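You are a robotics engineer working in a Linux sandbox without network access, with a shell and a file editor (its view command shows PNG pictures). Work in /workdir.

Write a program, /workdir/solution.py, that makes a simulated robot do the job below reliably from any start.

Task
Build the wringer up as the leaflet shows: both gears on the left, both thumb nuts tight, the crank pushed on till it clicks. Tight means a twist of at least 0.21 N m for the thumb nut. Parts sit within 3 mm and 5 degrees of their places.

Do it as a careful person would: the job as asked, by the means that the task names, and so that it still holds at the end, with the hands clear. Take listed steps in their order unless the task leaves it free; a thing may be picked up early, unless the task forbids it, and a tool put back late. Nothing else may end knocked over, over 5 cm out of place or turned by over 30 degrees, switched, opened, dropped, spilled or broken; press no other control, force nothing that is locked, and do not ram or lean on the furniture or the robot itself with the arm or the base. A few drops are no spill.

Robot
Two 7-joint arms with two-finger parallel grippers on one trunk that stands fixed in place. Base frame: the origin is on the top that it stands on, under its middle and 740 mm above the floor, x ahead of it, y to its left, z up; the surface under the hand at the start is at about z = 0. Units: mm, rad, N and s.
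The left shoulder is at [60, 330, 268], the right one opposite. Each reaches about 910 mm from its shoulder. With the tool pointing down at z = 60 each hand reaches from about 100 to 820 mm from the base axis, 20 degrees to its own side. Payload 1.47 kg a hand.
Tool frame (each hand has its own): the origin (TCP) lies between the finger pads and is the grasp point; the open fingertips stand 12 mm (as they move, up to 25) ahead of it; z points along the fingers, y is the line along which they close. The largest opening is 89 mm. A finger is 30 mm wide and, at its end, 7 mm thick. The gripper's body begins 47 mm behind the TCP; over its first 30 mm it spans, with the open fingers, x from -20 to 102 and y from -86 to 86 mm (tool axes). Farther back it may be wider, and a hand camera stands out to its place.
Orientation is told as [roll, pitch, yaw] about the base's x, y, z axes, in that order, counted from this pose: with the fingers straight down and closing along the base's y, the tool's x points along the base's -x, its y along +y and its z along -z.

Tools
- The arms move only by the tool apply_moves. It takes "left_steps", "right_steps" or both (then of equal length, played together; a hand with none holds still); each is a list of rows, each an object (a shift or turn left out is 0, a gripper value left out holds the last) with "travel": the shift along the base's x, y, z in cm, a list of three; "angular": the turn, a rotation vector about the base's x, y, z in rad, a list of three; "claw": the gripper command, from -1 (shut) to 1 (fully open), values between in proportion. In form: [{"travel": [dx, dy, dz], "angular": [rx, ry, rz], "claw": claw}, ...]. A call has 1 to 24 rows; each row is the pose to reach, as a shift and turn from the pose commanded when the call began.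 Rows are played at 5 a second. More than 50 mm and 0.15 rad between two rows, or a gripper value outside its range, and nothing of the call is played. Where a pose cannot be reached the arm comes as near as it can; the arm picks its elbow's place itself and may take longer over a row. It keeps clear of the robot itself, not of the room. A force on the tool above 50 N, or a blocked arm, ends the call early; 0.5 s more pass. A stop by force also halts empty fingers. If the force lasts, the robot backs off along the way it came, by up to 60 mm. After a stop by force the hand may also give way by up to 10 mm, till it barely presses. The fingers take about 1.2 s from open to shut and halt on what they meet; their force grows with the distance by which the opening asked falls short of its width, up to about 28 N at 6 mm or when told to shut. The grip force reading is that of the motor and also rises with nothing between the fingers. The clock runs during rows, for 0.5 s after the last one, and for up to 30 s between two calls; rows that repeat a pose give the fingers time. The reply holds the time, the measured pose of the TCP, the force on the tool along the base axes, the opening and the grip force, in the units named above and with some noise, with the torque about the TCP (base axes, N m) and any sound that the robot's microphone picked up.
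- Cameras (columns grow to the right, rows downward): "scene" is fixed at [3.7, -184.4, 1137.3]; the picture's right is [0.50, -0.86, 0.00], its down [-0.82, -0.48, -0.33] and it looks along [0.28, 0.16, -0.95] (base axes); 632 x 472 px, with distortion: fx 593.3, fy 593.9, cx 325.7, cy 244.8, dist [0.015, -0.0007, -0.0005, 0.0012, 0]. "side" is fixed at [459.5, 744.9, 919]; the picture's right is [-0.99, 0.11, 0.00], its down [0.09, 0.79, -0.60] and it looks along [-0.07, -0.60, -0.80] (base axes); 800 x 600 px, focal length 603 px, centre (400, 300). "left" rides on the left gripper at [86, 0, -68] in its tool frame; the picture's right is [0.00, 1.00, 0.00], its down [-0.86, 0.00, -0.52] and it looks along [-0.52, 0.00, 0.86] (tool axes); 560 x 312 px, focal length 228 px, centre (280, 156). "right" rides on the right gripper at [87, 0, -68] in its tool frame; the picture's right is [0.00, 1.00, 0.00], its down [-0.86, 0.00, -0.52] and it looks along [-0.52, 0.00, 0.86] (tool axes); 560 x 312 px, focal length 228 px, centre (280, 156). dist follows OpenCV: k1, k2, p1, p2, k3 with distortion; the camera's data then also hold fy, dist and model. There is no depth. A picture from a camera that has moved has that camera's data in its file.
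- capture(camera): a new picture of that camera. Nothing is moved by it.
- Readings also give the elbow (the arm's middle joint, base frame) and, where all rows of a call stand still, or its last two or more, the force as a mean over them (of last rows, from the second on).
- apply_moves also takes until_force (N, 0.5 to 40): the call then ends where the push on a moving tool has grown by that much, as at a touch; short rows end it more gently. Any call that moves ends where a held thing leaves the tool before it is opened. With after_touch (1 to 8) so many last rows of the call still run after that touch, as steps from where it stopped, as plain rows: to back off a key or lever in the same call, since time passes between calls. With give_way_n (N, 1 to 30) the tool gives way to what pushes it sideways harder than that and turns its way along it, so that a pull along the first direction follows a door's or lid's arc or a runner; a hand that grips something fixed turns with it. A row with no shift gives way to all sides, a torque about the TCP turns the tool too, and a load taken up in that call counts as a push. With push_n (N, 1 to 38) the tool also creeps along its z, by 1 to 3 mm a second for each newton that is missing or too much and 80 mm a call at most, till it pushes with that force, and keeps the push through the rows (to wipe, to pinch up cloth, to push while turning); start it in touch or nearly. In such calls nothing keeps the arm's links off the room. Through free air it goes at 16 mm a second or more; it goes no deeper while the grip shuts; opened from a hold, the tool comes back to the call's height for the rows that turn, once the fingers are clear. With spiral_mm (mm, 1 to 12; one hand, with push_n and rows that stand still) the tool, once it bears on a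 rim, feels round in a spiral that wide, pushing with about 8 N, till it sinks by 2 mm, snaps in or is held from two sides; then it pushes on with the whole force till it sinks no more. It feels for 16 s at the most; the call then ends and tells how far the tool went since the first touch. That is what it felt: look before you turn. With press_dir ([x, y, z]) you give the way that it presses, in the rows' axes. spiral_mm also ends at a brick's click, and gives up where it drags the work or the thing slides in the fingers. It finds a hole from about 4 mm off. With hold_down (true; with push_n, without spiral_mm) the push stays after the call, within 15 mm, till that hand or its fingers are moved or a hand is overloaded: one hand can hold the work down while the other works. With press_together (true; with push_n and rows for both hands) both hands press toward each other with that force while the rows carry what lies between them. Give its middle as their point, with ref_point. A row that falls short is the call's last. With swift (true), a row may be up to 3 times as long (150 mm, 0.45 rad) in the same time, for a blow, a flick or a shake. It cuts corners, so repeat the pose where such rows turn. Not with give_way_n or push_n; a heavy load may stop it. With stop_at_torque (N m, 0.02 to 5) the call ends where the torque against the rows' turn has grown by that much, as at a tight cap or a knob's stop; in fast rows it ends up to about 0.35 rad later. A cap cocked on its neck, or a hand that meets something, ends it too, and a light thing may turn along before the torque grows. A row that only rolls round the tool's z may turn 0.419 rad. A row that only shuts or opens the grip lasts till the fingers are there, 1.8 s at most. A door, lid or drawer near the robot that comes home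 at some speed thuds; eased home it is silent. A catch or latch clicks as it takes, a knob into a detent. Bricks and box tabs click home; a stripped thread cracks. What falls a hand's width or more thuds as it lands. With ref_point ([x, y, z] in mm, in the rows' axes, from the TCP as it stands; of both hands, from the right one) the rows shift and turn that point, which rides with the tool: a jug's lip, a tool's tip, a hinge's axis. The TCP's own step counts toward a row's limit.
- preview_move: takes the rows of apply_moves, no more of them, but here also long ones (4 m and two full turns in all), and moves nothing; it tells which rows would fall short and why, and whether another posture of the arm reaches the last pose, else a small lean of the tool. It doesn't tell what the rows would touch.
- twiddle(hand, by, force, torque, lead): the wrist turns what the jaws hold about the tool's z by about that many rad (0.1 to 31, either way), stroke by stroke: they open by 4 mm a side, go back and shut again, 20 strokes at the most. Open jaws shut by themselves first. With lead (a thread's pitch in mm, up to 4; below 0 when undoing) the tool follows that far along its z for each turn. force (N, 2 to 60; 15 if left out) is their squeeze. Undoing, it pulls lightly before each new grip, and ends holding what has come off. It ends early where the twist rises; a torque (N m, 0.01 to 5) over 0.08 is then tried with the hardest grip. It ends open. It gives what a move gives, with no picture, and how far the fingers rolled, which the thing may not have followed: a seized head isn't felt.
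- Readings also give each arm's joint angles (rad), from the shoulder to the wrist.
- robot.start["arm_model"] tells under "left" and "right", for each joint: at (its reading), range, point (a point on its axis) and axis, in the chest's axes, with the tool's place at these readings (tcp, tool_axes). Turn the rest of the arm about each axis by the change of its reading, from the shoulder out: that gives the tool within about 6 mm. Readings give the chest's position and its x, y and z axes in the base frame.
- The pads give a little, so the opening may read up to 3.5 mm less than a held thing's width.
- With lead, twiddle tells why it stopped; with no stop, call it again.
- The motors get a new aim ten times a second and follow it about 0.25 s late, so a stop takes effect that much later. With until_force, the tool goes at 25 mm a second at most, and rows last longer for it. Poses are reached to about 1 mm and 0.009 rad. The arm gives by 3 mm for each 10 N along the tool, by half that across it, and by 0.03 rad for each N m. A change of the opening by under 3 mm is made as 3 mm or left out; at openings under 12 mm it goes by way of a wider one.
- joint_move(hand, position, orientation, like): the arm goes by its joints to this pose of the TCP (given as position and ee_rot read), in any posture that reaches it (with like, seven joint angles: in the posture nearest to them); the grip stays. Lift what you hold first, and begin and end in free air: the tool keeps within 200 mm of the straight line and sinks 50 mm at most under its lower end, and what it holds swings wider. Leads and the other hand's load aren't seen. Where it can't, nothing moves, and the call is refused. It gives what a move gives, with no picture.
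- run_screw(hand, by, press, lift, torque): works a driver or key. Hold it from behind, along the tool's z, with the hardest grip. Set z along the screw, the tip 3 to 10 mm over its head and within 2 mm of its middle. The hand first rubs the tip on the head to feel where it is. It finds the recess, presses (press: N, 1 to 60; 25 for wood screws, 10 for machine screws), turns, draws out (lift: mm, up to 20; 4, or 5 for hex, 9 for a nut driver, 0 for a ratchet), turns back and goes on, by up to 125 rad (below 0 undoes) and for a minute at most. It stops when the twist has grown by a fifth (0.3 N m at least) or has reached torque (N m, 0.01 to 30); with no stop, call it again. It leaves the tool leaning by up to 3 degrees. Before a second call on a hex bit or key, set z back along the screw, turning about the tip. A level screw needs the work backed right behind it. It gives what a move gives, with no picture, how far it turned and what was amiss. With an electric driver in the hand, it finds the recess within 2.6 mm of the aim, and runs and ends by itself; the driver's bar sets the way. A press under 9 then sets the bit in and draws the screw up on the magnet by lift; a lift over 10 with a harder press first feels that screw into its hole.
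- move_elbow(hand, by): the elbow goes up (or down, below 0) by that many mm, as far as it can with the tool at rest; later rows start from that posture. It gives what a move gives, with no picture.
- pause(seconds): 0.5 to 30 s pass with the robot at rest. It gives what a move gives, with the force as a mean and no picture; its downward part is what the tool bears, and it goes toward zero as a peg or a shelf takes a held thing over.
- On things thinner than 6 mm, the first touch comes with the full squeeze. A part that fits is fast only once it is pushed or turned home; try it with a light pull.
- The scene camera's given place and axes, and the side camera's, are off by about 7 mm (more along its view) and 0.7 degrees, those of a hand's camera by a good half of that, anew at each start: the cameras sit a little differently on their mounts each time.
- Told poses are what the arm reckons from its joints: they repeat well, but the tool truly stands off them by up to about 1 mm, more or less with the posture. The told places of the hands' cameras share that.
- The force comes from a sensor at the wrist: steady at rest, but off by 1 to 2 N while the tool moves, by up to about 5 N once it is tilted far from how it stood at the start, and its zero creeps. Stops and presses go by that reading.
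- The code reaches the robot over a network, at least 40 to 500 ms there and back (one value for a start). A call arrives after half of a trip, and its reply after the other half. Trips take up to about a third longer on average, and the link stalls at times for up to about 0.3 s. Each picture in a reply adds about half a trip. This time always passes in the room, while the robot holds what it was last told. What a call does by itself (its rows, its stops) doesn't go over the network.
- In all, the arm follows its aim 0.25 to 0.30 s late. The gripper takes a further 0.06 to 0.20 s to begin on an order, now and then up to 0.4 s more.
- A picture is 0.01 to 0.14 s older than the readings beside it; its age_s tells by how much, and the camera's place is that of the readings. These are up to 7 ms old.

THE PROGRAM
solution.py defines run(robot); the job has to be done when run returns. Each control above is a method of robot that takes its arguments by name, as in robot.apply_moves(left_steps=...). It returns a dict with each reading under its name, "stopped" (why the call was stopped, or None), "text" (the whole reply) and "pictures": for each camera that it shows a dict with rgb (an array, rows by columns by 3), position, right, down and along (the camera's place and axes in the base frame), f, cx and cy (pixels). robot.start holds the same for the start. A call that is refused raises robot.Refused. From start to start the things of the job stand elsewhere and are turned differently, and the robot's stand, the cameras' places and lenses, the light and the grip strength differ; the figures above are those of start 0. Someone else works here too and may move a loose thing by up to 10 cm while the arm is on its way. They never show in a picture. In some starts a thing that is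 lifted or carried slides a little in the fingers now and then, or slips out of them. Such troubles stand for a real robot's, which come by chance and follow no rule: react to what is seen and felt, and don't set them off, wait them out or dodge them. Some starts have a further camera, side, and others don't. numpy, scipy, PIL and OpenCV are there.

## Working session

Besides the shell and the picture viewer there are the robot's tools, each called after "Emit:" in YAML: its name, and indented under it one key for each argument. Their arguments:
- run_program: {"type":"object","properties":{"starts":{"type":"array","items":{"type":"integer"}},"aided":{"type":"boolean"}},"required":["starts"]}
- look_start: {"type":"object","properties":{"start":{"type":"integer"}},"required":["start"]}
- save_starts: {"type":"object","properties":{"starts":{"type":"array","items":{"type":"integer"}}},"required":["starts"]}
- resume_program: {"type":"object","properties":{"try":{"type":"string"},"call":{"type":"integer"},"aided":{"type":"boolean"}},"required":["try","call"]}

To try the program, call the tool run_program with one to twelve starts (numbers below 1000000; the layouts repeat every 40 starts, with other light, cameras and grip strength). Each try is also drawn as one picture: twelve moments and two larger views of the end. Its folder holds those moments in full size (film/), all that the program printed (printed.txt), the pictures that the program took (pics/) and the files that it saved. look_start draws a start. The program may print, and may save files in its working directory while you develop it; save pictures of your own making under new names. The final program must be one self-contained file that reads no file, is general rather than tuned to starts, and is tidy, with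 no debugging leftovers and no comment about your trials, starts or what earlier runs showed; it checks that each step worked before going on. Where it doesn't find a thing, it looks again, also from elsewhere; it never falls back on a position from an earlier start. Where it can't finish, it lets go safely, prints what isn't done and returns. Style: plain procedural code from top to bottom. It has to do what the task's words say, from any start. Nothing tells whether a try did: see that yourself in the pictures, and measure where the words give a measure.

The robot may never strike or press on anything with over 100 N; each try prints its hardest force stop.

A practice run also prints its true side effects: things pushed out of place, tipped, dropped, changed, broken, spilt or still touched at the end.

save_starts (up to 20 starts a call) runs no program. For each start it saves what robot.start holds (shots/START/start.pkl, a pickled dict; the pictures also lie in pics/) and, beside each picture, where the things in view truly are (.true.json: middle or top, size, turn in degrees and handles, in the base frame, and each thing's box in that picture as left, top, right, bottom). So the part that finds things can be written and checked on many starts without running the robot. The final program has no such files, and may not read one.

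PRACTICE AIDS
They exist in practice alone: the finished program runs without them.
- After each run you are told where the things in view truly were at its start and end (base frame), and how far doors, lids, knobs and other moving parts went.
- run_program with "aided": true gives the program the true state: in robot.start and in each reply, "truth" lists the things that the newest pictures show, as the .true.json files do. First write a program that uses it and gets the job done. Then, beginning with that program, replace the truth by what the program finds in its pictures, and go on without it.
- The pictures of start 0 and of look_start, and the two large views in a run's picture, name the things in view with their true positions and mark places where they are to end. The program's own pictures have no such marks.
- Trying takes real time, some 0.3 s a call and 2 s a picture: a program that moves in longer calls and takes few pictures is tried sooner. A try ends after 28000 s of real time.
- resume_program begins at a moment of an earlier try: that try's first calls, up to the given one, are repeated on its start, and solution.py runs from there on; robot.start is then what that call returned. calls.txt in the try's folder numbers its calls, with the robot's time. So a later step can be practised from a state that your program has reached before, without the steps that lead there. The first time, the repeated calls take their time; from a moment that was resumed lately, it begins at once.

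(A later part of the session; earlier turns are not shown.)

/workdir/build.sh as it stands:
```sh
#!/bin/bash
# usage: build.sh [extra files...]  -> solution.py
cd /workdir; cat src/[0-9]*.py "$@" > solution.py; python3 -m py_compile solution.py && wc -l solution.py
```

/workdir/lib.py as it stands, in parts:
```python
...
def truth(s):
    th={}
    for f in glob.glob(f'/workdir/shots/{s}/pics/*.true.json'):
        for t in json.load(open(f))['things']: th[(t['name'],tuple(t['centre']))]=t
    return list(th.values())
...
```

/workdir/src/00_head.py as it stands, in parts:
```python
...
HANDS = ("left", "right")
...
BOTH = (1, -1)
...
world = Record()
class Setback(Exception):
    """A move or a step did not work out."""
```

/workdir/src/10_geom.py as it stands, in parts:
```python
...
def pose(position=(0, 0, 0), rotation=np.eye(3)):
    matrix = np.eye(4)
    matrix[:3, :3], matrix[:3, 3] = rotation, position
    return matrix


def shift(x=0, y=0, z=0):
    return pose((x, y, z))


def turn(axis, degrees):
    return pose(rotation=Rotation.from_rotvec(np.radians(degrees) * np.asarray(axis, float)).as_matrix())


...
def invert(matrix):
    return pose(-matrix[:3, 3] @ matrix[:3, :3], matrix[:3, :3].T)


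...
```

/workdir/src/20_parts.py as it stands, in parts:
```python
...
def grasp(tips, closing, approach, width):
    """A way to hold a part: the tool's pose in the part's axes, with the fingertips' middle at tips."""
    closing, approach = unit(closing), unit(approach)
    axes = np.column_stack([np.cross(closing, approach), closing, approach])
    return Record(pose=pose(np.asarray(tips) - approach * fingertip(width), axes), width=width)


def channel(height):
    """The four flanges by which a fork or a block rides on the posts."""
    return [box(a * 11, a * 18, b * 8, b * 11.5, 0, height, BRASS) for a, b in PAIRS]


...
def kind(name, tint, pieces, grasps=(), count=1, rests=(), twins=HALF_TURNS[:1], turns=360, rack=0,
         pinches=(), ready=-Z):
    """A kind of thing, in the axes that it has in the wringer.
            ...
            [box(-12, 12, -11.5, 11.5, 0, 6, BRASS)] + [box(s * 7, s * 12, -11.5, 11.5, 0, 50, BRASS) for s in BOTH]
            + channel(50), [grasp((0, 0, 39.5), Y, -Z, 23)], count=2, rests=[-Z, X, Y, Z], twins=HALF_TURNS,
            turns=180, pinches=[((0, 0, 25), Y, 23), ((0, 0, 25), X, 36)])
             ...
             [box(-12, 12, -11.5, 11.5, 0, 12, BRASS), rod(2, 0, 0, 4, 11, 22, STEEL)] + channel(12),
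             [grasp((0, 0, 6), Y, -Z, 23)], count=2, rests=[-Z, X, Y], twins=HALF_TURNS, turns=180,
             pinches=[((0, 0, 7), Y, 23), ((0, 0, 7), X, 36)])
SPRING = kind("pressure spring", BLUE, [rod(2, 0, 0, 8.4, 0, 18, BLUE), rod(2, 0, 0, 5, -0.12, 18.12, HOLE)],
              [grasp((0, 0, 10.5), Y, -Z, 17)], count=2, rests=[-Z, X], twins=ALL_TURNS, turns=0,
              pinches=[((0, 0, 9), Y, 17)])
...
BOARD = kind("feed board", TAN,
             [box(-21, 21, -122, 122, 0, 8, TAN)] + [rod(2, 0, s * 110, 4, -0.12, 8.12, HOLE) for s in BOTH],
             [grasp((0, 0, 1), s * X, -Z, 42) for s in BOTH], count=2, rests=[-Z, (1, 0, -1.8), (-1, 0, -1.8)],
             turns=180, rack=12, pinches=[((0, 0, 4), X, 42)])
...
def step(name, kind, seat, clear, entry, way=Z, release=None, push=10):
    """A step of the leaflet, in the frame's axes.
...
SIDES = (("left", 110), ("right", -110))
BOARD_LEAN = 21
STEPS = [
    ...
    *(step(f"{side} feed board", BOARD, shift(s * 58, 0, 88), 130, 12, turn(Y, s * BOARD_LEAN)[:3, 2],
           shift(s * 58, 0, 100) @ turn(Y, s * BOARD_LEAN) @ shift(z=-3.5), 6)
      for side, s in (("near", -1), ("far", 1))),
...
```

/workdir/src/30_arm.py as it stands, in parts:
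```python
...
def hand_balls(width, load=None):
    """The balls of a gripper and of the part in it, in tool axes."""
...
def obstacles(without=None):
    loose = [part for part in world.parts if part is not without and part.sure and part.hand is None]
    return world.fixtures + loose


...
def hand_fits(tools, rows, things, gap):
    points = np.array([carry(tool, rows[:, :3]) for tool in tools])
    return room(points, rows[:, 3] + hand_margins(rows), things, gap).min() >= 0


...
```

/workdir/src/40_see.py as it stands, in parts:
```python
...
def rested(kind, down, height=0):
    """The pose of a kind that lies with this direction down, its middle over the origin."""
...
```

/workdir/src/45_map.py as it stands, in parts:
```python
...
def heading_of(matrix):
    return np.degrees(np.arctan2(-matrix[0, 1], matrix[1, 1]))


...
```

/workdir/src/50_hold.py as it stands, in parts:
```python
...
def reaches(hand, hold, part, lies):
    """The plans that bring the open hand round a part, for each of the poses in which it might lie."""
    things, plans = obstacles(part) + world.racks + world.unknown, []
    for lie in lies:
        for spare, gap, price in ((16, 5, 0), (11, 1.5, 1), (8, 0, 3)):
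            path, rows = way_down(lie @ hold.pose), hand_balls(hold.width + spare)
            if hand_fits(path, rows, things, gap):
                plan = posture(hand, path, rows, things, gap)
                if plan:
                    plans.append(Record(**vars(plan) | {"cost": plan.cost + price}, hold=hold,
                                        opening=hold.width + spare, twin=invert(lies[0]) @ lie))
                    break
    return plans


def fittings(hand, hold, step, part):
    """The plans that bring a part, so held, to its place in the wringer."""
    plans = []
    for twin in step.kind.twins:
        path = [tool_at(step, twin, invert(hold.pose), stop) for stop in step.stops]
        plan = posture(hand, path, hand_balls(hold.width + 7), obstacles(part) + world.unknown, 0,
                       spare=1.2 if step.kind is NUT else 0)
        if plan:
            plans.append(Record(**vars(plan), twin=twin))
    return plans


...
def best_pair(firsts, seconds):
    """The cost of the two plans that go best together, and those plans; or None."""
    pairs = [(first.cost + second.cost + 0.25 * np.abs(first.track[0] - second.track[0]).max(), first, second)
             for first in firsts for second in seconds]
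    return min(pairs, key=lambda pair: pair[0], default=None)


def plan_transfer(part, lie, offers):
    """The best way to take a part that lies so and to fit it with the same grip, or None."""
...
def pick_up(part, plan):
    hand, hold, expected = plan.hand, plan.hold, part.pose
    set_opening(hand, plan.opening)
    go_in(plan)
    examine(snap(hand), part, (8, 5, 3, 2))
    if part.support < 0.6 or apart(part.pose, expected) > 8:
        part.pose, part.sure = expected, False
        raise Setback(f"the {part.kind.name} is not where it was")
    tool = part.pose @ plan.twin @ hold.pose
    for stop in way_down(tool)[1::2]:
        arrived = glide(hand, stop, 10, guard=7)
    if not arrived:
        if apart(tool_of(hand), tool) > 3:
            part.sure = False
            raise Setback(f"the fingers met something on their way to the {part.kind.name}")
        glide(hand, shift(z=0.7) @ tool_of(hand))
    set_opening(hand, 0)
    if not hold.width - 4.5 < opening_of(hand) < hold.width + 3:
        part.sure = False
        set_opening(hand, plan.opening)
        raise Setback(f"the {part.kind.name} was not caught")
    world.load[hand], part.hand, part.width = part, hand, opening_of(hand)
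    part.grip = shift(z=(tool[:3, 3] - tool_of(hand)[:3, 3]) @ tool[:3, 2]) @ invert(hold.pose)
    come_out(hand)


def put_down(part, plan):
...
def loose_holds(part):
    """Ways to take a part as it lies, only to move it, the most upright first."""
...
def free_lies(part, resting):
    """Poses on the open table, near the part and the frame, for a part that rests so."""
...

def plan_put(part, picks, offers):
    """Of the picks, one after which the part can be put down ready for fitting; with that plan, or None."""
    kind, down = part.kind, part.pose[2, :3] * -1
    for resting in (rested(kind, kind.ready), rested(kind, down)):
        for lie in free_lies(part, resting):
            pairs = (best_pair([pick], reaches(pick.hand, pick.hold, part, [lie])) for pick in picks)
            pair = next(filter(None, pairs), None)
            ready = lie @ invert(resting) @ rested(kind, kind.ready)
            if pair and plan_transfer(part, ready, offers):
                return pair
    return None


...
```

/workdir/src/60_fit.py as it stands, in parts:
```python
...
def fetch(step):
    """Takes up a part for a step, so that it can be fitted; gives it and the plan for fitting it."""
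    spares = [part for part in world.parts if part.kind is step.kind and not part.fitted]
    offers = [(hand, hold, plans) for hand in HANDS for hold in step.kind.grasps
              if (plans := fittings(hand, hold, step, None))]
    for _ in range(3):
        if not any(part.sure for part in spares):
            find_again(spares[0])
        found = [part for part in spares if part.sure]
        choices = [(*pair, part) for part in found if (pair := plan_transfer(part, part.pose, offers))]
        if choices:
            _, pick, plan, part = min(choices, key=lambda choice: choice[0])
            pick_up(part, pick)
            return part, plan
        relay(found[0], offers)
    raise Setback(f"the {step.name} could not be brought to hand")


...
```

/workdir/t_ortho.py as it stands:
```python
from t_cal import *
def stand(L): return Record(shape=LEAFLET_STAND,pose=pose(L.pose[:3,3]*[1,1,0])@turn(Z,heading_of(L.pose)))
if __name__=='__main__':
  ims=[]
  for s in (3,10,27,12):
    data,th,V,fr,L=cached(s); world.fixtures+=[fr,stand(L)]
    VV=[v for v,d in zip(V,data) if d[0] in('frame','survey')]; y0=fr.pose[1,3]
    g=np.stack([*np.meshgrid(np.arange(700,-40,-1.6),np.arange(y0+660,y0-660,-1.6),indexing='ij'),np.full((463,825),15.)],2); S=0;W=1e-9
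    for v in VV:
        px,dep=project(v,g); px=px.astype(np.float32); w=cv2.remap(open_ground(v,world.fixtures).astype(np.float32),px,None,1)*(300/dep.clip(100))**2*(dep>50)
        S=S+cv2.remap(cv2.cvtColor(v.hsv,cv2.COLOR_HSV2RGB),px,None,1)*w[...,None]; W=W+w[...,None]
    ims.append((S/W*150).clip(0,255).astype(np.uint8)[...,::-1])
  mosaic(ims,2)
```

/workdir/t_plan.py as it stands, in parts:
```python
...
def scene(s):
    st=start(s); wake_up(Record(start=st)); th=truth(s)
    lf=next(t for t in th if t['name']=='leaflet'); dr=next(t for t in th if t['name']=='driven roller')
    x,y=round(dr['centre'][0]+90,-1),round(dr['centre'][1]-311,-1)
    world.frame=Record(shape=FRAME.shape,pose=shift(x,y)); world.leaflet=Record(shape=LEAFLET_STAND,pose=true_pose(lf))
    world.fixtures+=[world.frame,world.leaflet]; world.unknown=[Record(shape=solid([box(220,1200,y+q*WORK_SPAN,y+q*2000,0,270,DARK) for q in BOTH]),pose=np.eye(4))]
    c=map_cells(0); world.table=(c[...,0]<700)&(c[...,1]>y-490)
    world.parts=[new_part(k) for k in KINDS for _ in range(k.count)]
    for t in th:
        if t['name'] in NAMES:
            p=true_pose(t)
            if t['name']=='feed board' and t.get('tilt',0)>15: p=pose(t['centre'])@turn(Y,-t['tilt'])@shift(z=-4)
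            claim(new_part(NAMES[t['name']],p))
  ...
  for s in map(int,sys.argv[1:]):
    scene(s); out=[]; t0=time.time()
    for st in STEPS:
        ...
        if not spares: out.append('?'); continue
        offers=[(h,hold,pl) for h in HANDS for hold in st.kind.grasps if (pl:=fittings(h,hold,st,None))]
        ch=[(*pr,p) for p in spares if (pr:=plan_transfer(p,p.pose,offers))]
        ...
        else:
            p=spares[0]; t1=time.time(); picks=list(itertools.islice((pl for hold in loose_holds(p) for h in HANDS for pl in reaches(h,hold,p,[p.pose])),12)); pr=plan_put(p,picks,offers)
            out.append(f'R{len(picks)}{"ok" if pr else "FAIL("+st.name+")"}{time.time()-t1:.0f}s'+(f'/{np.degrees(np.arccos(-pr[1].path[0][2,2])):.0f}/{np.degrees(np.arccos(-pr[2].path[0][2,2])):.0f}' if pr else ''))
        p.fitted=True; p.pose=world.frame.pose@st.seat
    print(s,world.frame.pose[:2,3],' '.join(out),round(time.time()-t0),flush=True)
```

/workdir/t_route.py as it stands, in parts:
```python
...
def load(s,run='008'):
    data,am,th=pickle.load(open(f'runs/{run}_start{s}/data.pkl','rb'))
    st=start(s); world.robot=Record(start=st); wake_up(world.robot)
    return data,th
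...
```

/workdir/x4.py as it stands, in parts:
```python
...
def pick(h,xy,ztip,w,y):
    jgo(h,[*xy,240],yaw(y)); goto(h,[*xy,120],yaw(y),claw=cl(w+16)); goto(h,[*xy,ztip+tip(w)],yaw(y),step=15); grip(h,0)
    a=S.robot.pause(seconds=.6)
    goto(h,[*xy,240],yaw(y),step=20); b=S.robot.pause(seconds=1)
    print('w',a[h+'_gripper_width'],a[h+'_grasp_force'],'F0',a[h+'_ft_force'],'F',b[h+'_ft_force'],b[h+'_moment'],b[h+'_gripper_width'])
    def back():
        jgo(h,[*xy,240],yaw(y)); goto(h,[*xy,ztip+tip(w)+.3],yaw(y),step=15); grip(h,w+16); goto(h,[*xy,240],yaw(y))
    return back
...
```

```bash
cd /workdir; python3 - <<'E'
s=open('src/50_hold.py').read()
a=s.index('def plan_put(')
s=s[:a]+'''def takes(part, holds, lie):
    """Plans to take a part that lies so, by these holds and either hand."""
    return (plan for hold in holds for hand in HANDS for plan in reaches(hand, hold, part, [lie]))


def plan_put(part, holds, resting, serves):
    """The plans to take a part by one of the holds and to put it down, resting so, where that serves; or None."""
    picks = list(itertools.islice(takes(part, holds, part.pose), 10))
    for lie in free_lies(part, resting) if picks else ():
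        pairs = (best_pair([pick], reaches(pick.hand, pick.hold, part, [lie])) for pick in picks)
        pair = next(filter(None, pairs), None)
        if pair and serves(lie):
            return pair[1:]
    return None


def plan_relay(part, offers):
    """The plans to put a part down ready for fitting, or else where it can be turned so next; or None."""
    holds = list(loose_holds(part))
    ready, as_it_lies = rested(part.kind, part.kind.ready), rested(part.kind, -part.pose[2, :3])
    turning = [hold for hold in holds if hand_fits([ready @ hold.pose], hand_balls(hold.width + 8), [], 0)]

    def helps(lie):
        if ready[2, :3] @ as_it_lies[2, :3] > 0.8:
            return plan_transfer(part, lie @ invert(as_it_lies) @ ready, offers)
        return any(takes(part, turning, lie))

    return (plan_put(part, turning, ready, lambda lie: plan_transfer(part, lie, offers))
            or plan_put(part, holds, as_it_lies, helps))


def relay(part, offers):
    """Moves or turns a part that can't be fitted from where it lies."""
    plans = plan_relay(part, offers)
    if plans is None:
        part.sure = False
        raise Setback(f"the {part.kind.name} can't be taken where it lies")
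    pick_up(part, plans[0])
    put_down(part, plans[1])
'''
s=s.replace("opening=hold.width + spare, twin=invert(lies[0]) @ lie))","opening=hold.width + spare, lie=lie))")
s=s.replace("tool = part.pose @ plan.twin @ hold.pose","tool = part.pose @ invert(expected) @ plan.path[-1]")
open('src/50_hold.py','w').write(s)
s=open('src/20_parts.py').read()
s=s.replace("BOARD_LEAN = 21","BOARD_LEAN = 24").replace("shift(z=-3.5)","shift(z=-3)").replace("grasp((0, 0, 1), s * X, -Z, 42)","grasp((0, 0, 2.5), s * X, -Z, 42)")
open('src/20_parts.py','w').write(s)
s=open('t_plan.py').read()
a=s.index("            p=spares[0]; t1");b=s.index("        p.fitted=True")
s=s[:a]+'''            p=spares[0]; t1=time.time(); o=''
            for _ in range(3):
                pr=plan_relay(p,offers)
                if not pr: o+='FAIL('+st.name+')'; break
                o+=f'R{np.degrees(np.arccos(-pr[0].path[0][2,2])):.0f}/{np.degrees(np.arccos(-pr[1].path[0][2,2])):.0f}'; p.pose=pr[1].lie
                if p.kind is BOARD: p.pose=shift(*p.pose[:2,3])@turn(Z,heading_of(p.pose))
                if plan_transfer(p,p.pose,offers): break
            out.append(o+f':{time.time()-t1:.0f}s')
'''+s[b:]
s=s.replace("th=truth(s)\n","th=truth(s)\n    for f in glob.glob(f'runs/008_start{s}/data.pkl'): th=pickle.load(open(f,'rb'))[2]\n").replace("    scene(s); out=[]","    try: scene(s)\n    except StopIteration: continue\n    out=[]")
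open('t_plan.py','w').write(s)
E
sed -i "s/_wrap('plan_put', .*/_wrap('plan_relay', lambda r, m, *a: r is not None)/" dev.py
timeout 560 python3 t_plan.py 0 3 10 27 6 7 8 9 11 > o1.txt 2>&1 & timeout 560 python3 t_plan.py 1 12 13 14 15 16 17 18 19 > o2.txt 2>&1; wait; cat o1.txt o2.txt
```

```text
0 [340.  50.] l0.6 l0.4 r0.4 l2.9 l1.0 r0.6 r0.5 l0.4 l0.5 r0.6 l0.5 r3.7 l1.0 l0.7 R20/20R20/70:3s 12
3 [ 290. -100.] r0.7 l0.8 R20/20:4s r0.6 r0.6 r0.7 r3.1 l0.5 l0.6 r0.6 r2.5 r3.3 l0.9 r0.6 R20/20R20/70:3s 13
10 [340. -50.] r0.6 r0.7 r0.8 r0.5 r0.6 l0.8 r1.3 r1.3 R20/20:11s r0.6 l0.5 r0.4 l0.9 l0.8 R0/0R20/70:2s 19
27 [290. 100.] l0.8 r0.8 l0.7 l3.4 l1.5 r3.5 R20/20:9s l0.4 FAIL(right spring):37s r0.6 l0.5 l0.4 l1.5 R20/20:1s R20/20R20/70:1s 60
6 [340.  50.] r0.5 l0.4 R20/20:1s l2.9 l1.0 l0.6 r4.4 l0.5 r0.5 r0.6 l0.4 l0.4 l1.0 l0.7 R0/0R35/55:1s 5
7 [290.   0.] l0.6 r2.2 R20/20:0s l3.3 r0.6 l0.6 R20/20:0s r0.6 r3.2 r0.6 r0.5 l0.4 r1.0 l0.7 R0/0R20/70:9s 14
8 [ 340. -250.] r1.2 r0.9 r3.3 r0.7 r0.6 r1.1 r1.4 r0.4 r0.2 r0.7 r0.5 r0.3 l0.8 r0.5 R20/70:1s 4
9 [290. 100.] r0.5 r0.6 r0.5 l3.4 l1.5 r1.5 r3.6 l0.5 r0.4 r0.6 l0.4 l0.6 l1.6 l0.9 R20/20R20/70:4s 11
11 [340.  50.] r0.5 l0.5 l0.6 l2.9 l1.0 r0.9 r3.7 l0.4 r0.5 r0.6 l0.5 r2.2 l0.9 l0.7 R20/20R20/70:4s 8
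1 [340.  50.] r0.6 l0.6 r1.4 l2.9 l1.0 l0.6 R20/20:5s l0.4 R20/20:1s r0.6 l0.4 l0.4 l1.0 l0.8 R20/20R20/70:2s 13
12 [340.  50.] r0.7 l0.4 r0.7 l2.9 l1.0 l0.5 l0.9 r0.5 r0.4 r0.6 l0.5 R20/20:15s l1.0 l0.7 R0/0R20/70:1s 27
13 [290. 100.] r0.5 l0.9 r1.5 l3.4 l1.5 l0.8 R20/20:1s l0.5 r0.6 r0.6 r3.5 r3.7 l1.6 l0.9 R20/20R20/70:3s 16
14 [340.  50.] r0.5 l0.4 l0.6 l2.9 l1.0 l0.9 r3.8 l0.5 r3.3 r0.6 r0.4 l0.5 l1.0 l0.7 R20/20R20/70:3s 12
15 [340.  50.] r0.4 r0.7 R20/20:1s l2.9 l1.0 l0.6 l0.6 r0.5 r0.4 r0.6 l0.5 l0.5 l1.0 l0.7 R0/0R20/70:2s 7
16 [340.  50.] r0.5 l0.6 R20/20:7s l2.9 l1.0 l0.8 R35/35:9s l0.5 l0.5 r0.6 l0.6 R20/20:2s l0.9 l1.7 R0/0R20/70:3s 25
17 [340.  50.] r0.6 l0.5 r0.5 l2.9 l1.0 l0.7 R20/20:1s l0.5 r3.6 r0.6 l0.5 l1.0 l0.9 l0.7 R20/20R20/70:2s 12
18 [340.  50.] r0.6 l0.8 l0.8 l2.9 l1.0 l0.7 r1.1 l0.4 l0.5 r0.6 r0.4 l0.4 l1.0 l0.7 R0/0R20/70:2s 8
19 [340.   0.] r0.6 l0.5 l0.7 r0.6 r0.6 l0.7 l1.0 r0.5 r0.4 r0.6 r1.1 r1.8 l0.9 l0.7 R0/0R20/70:1s 5
```

```bash
cd /workdir; python3 - <<'E'
s=open('src/20_parts.py').read()
s=s.replace('''def channel(height):''','''def from_above(height, width, raised):
    """Grasps across y with the fingertips at a height: upright, and leaning with the tips raised by so much."""
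    return [grasp((0, 0, height + raised * abs(side)), Y, 0.36 * side * X - Z, width) for side in (0, *BOTH)]


def channel(height):''')
s=s.replace("[grasp((0, 0, 39.5), Y, -Z, 23)]","from_above(39.5, 23, 1)").replace("[grasp((0, 0, 6), Y, -Z, 23)]","from_above(6, 23, 1.5)").replace("[grasp((0, 0, 10.5), Y, -Z, 17)]","from_above(10.5, 17, 0)")
open('src/20_parts.py','w').write(s)
s=open('src/60_fit.py').read()
s=s.replace('''    offers = [(hand, hold, plans) for hand in HANDS for hold in step.kind.grasps
              if (plans := fittings(hand, hold, step, None))]''','''    offers = [(hand, hold, plans) for hand in HANDS for hold in step.kind.grasps
              if (plans := fittings(hand, hold, step))]''')
open('src/60_fit.py','w').write(s)
s=open('src/50_hold.py').read()
s=s.replace("def fittings(hand, hold, step, part):","def fittings(hand, hold, step):").replace("hand_balls(hold.width + 7), obstacles(part) + world.unknown, 0,","hand_balls(hold.width + 7), obstacles() + world.unknown, 0,")
s=s.replace("plans.append(Record(**vars(plan), twin=twin))","plans.append(Record(**vars(plan) | {\"cost\": plan.cost + 0.8 * (hold.pose[2, 2] > -0.99)}, twin=twin))")
open('src/50_hold.py','w').write(s)
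E
sed -i 's/fittings(h,hold,st,None)/fittings(h,hold,st)/' t_plan.py; ./build.sh dev.py
```

```text
1689 solution.py
```

Emit:
run_program:
  starts: [0,8]
  aided: true

```text
start 0: the program ran to its end; ended at 239 s after 119 calls; force stops 0; side effects: none; picture: runs/009_start0/film.png
truly, at the start (base frame, mm): drip pan middle [414.0, -258.0, 10.0], turned -69.0 degrees; bearing fork middle [448.0, -40.0, 25.0], turned 86.0 degrees; bearing fork middle [186.0, -142.0, 25.0], turned -163.0 degrees; driven roller middle [249.0, 361.0, 30.0], turned -180.0 degrees; top roller middle [323.0, 369.0, 30.0], turned -180.0 degrees; pressure block middle [132.0, -26.0, 11.0], turned -48.0 degrees; pressure block middle [412.0, -394.0, 11.0], turned 91.0 degrees; pressure spring middle [221.0, -44.0, 9.0], turned 98.0 degrees; pressure spring middle [269.0, -296.0, 9.0], turned 94.0 degrees; top bar middle [530.0, -285.0, 17.0], turned -90.0 degrees; feed board middle [416.0, 381.0, 16.0], turned -91.0 degrees; feed board middle [482.0, 375.0, 16.0], turned -90.0 degrees; thumb nut middle [130.0, -206.0, 7.0], turned -62.0 degrees; thumb nut middle [171.0, -294.0, 7.0], turned 136.0 degrees; crank handle middle [589.0, 391.0, 12.0], turned -10.0 degrees; leaflet middle [646.0, 88.0, 133.0], turned -90.0 degrees
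truly, at the end (base frame, mm): drip pan middle [414.0, -258.0, 10.0], turned -69.0 degrees; bearing fork middle [448.0, -40.0, 25.0], turned 86.0 degrees; bearing fork middle [186.0, -142.0, 25.0], turned -163.0 degrees; driven roller middle [249.0, 361.0, 30.0], turned -180.0 degrees; top roller middle [323.0, 369.0, 30.0], turned -180.0 degrees; pressure block middle [132.0, -26.0, 11.0], turned -48.0 degrees; pressure block middle [412.0, -394.0, 11.0], turned 91.0 degrees; pressure spring middle [221.0, -44.0, 9.0], turned 98.0 degrees; pressure spring middle [269.0, -296.0, 9.0], turned 94.0 degrees; top bar middle [530.0, -285.0, 17.0], turned -90.0 degrees; feed board middle [416.0, 381.0, 16.0], turned -91.0 degrees; feed board middle [482.0, 375.0, 16.0], turned -90.0 degrees; thumb nut middle [130.0, -206.0, 7.0], turned -62.0 degrees; thumb nut middle [171.0, -294.0, 7.0], turned 136.0 degrees; crank handle middle [589.0, 391.0, 12.0], turned -10.0 degrees
le()
    ~~~~~~~~~^^
  File "solution.py", line 1252, in map_table
    follow_leads(follow_leads(views))
                 ~~~~~~~~~~~~^^^^^^^
  File "solution.py", line 1194, in follow_leads
    fresh += look_closely(place, kinds)
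             ~~~~~~~~~~~~^^^^^^^^^^^^^^
  File "solution.py", line 1179, in look_closely
    views.append(view_from(plan))
                 ~~~~~~~~~^^^^^^
  File "solution.py", line 712, in view_from
    go(plan)
    ~~^^^^^^
  File "solution.py", line 673, in go
    raise Setback(f"no clear way for the {hand} arm")
<run_path>.Setback: no clear way for the left arm

start 8: the program ran to its end; ended at 246 s after 123 calls; force stops 0; side effects: none; picture: runs/009_start8/film.png
truly, at the start (base frame, mm): drip pan middle [293.0, -436.0, 10.0], turned -22.0 degrees; bearing fork middle [171.0, -670.0, 25.0], turned -71.0 degrees; bearing fork middle [106.0, -208.0, 25.0], turned -61.0 degrees; driven roller middle [249.0, 61.0, 30.0], turned -180.0 degrees; top roller middle [323.0, 69.0, 30.0], turned -180.0 degrees; pressure block middle [218.0, -550.0, 11.0], turned 20.0 degrees; pressure block middle [146.0, -555.0, 11.0], turned -52.0 degrees; pressure spring middle [421.0, -449.0, 9.0], turned 27.0 degrees; pressure spring middle [478.0, -299.0, 9.0], turned 54.0 degrees; top bar middle [535.0, -587.0, 17.0], turned -92.0 degrees; feed board middle [405.0, 41.0, 16.0], turned -83.0 degrees; feed board middle [482.0, 75.0, 16.0], turned -90.0 degrees; thumb nut middle [280.0, -579.0, 7.0], turned -119.0 degrees; thumb nut middle [333.0, -682.0, 7.0], turned 14.0 degrees; crank handle middle [588.0, 127.0, 12.0], turned 35.0 degrees; leaflet middle [647.0, -216.0, 133.0], turned -90.0 degrees
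truly, at the end (base frame, mm): drip pan middle [293.0, -436.0, 10.0], turned -22.0 degrees; bearing fork middle [171.0, -670.0, 25.0], turned -71.0 degrees; bearing fork middle [106.0, -208.0, 25.0], turned -61.0 degrees; driven roller middle [249.0, 61.0, 30.0], turned -180.0 degrees; top roller middle [323.0, 69.0, 30.0], turned -180.0 degrees; pressure block middle [218.0, -550.0, 11.0], turned 20.0 degrees; pressure block middle [146.0, -555.0, 11.0], turned -52.0 degrees; pressure spring middle [421.0, -449.0, 9.0], turned 27.0 degrees; pressure spring middle [478.0, -299.0, 9.0], turned 54.0 degrees; top bar middle [535.0, -587.0, 17.0], turned -92.0 degrees; feed board middle [405.0, 41.0, 16.0], turned -83.0 degrees; feed board middle [482.0, 75.0, 16.0], turned -90.0 degrees; thumb nut middle [280.0, -579.0, 7.0], turned -119.0 degrees; thumb nut middle [333.0, -682.0, 7.0], turned 14.0 degrees; crank handle middle [588.0, 127.0, 12.0], turned 35.0 degrees
le()
    ~~~~~~~~~^^
  File "solution.py", line 1252, in map_table
    follow_leads(follow_leads(views))
                 ~~~~~~~~~~~~^^^^^^^
  File "solution.py", line 1194, in follow_leads
    fresh += look_closely(place, kinds)
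             ~~~~~~~~~~~~^^^^^^^^^^^^^^
  File "solution.py", line 1179, in look_closely
    views.append(view_from(plan))
                 ~~~~~~~~~^^^^^^
  File "solution.py", line 712, in view_from
    go(plan)
    ~~^^^^^^
  File "solution.py", line 673, in go
    raise Setback(f"no clear way for the {hand} arm")
<run_path>.Setback: no clear way for the left arm
```

```bash
cd /workdir; cut -c1-330 runs/009_start0/log.txt | grep -v "^  \|^Trace" | head -40; grep -h "REFUSED\|route" runs/009_start8/log.txt | cut -c1-330 | head
```

```text
[64 133] calibrate [340.   50.8  -0.4   0.1  -0.1   0.1] [ 0.8 -3.1 -4.3  0.   0.1 -0.1] [ 0.7 -1.7 -2.9 -0.3  0.6 -0.5] cpu 9.2
[67 142] identify 1 views at [482.5 375.8]: feed board 0.98 [481.4 375.6  13.9] up [0. 0. 1.] cpu 0.3
[70 146] identify 1 views at [417.5 380.8]: feed board 0.97 [415.8 382.   15.8] up [ 0. -0.  1.] cpu 0.3
[74 153] identify 1 views at [ 530.  -286.7]: top bar 0.96 [ 530.8 -284.8   16.6] up [0. 0. 1.] cpu 0.1
[78 163] identify 1 views at [247.5 368.3]: driven roller 0.91 [249.3 360.8  31. ] up [-0.  0.  1.] cpu 0.2
[81 168] identify 1 views at [320.  373.3]: top roller 0.84 [323.3 369.6  30.4] up [-0.  0.  1.] cpu 0.2
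[86 179] identify 2 views at [320.  373.3]: top roller 0.86 [322.8 369.7  29. ] up [ 0. -0.  1.] cpu 0.6
[90 187] identify 1 views at [ 415.  -264.2]: drip pan 0.92 [ 415.6 -257.4   10.2] up [-0.  0.  1.] cpu 0.1
[93 193] identify 1 views at [592.5 415.8]: crank 0.64 [589.1 391.3  12. ] up [ 1. -0. -0.] cpu 0.3
[96 199] identify 2 views at [592.5 415.8]: crank 0.61 [588.9 391.2  11.7] up [ 1. -0. -0.] cpu 0.5
[99 207] identify 3 views at [592.5 415.8]: crank 0.59 [588.8 391.2  11.7] up [ 1. -0. -0.] cpu 0.9
[102 212] identify 1 views at [632.5 413.3]: crank 0.71 [594.  413.8  35. ] up [-0. -1.  0.] cpu 0.2
[105 216] identify 2 views at [632.5 413.3]: crank 0.75 [588.1 391.4  11.8] up [ 1. -0.  0.] cpu 0.6
[108 227] REFUSED joint_move left it found no way there; nothing moved
[109 230] REFUSED joint_move left it found no way there; nothing moved
[110 233] REFUSED joint_move left it found no way there; nothing moved
[111 234] REFUSED joint_move left it found no way there; nothing moved
[112 237] REFUSED joint_move left it found no way there; nothing moved
[113 238] REFUSED joint_move left it found no way there; nothing moved
[113 238] Traceback (most recent call last):
<run_path>.Setback: no clear way for the left arm

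[113 238] END real 186 cpu 52
[112 235] REFUSED joint_move left it found no way there; nothing moved
[113 237] REFUSED joint_move left it found no way there; nothing moved
[114 239] REFUSED joint_move left it found no way there; nothing moved
[115 241] REFUSED joint_move left it found no way there; nothing moved
[116 244] REFUSED joint_move left it found no way there; nothing moved
[117 246] REFUSED joint_move left it found no way there; nothing moved
```

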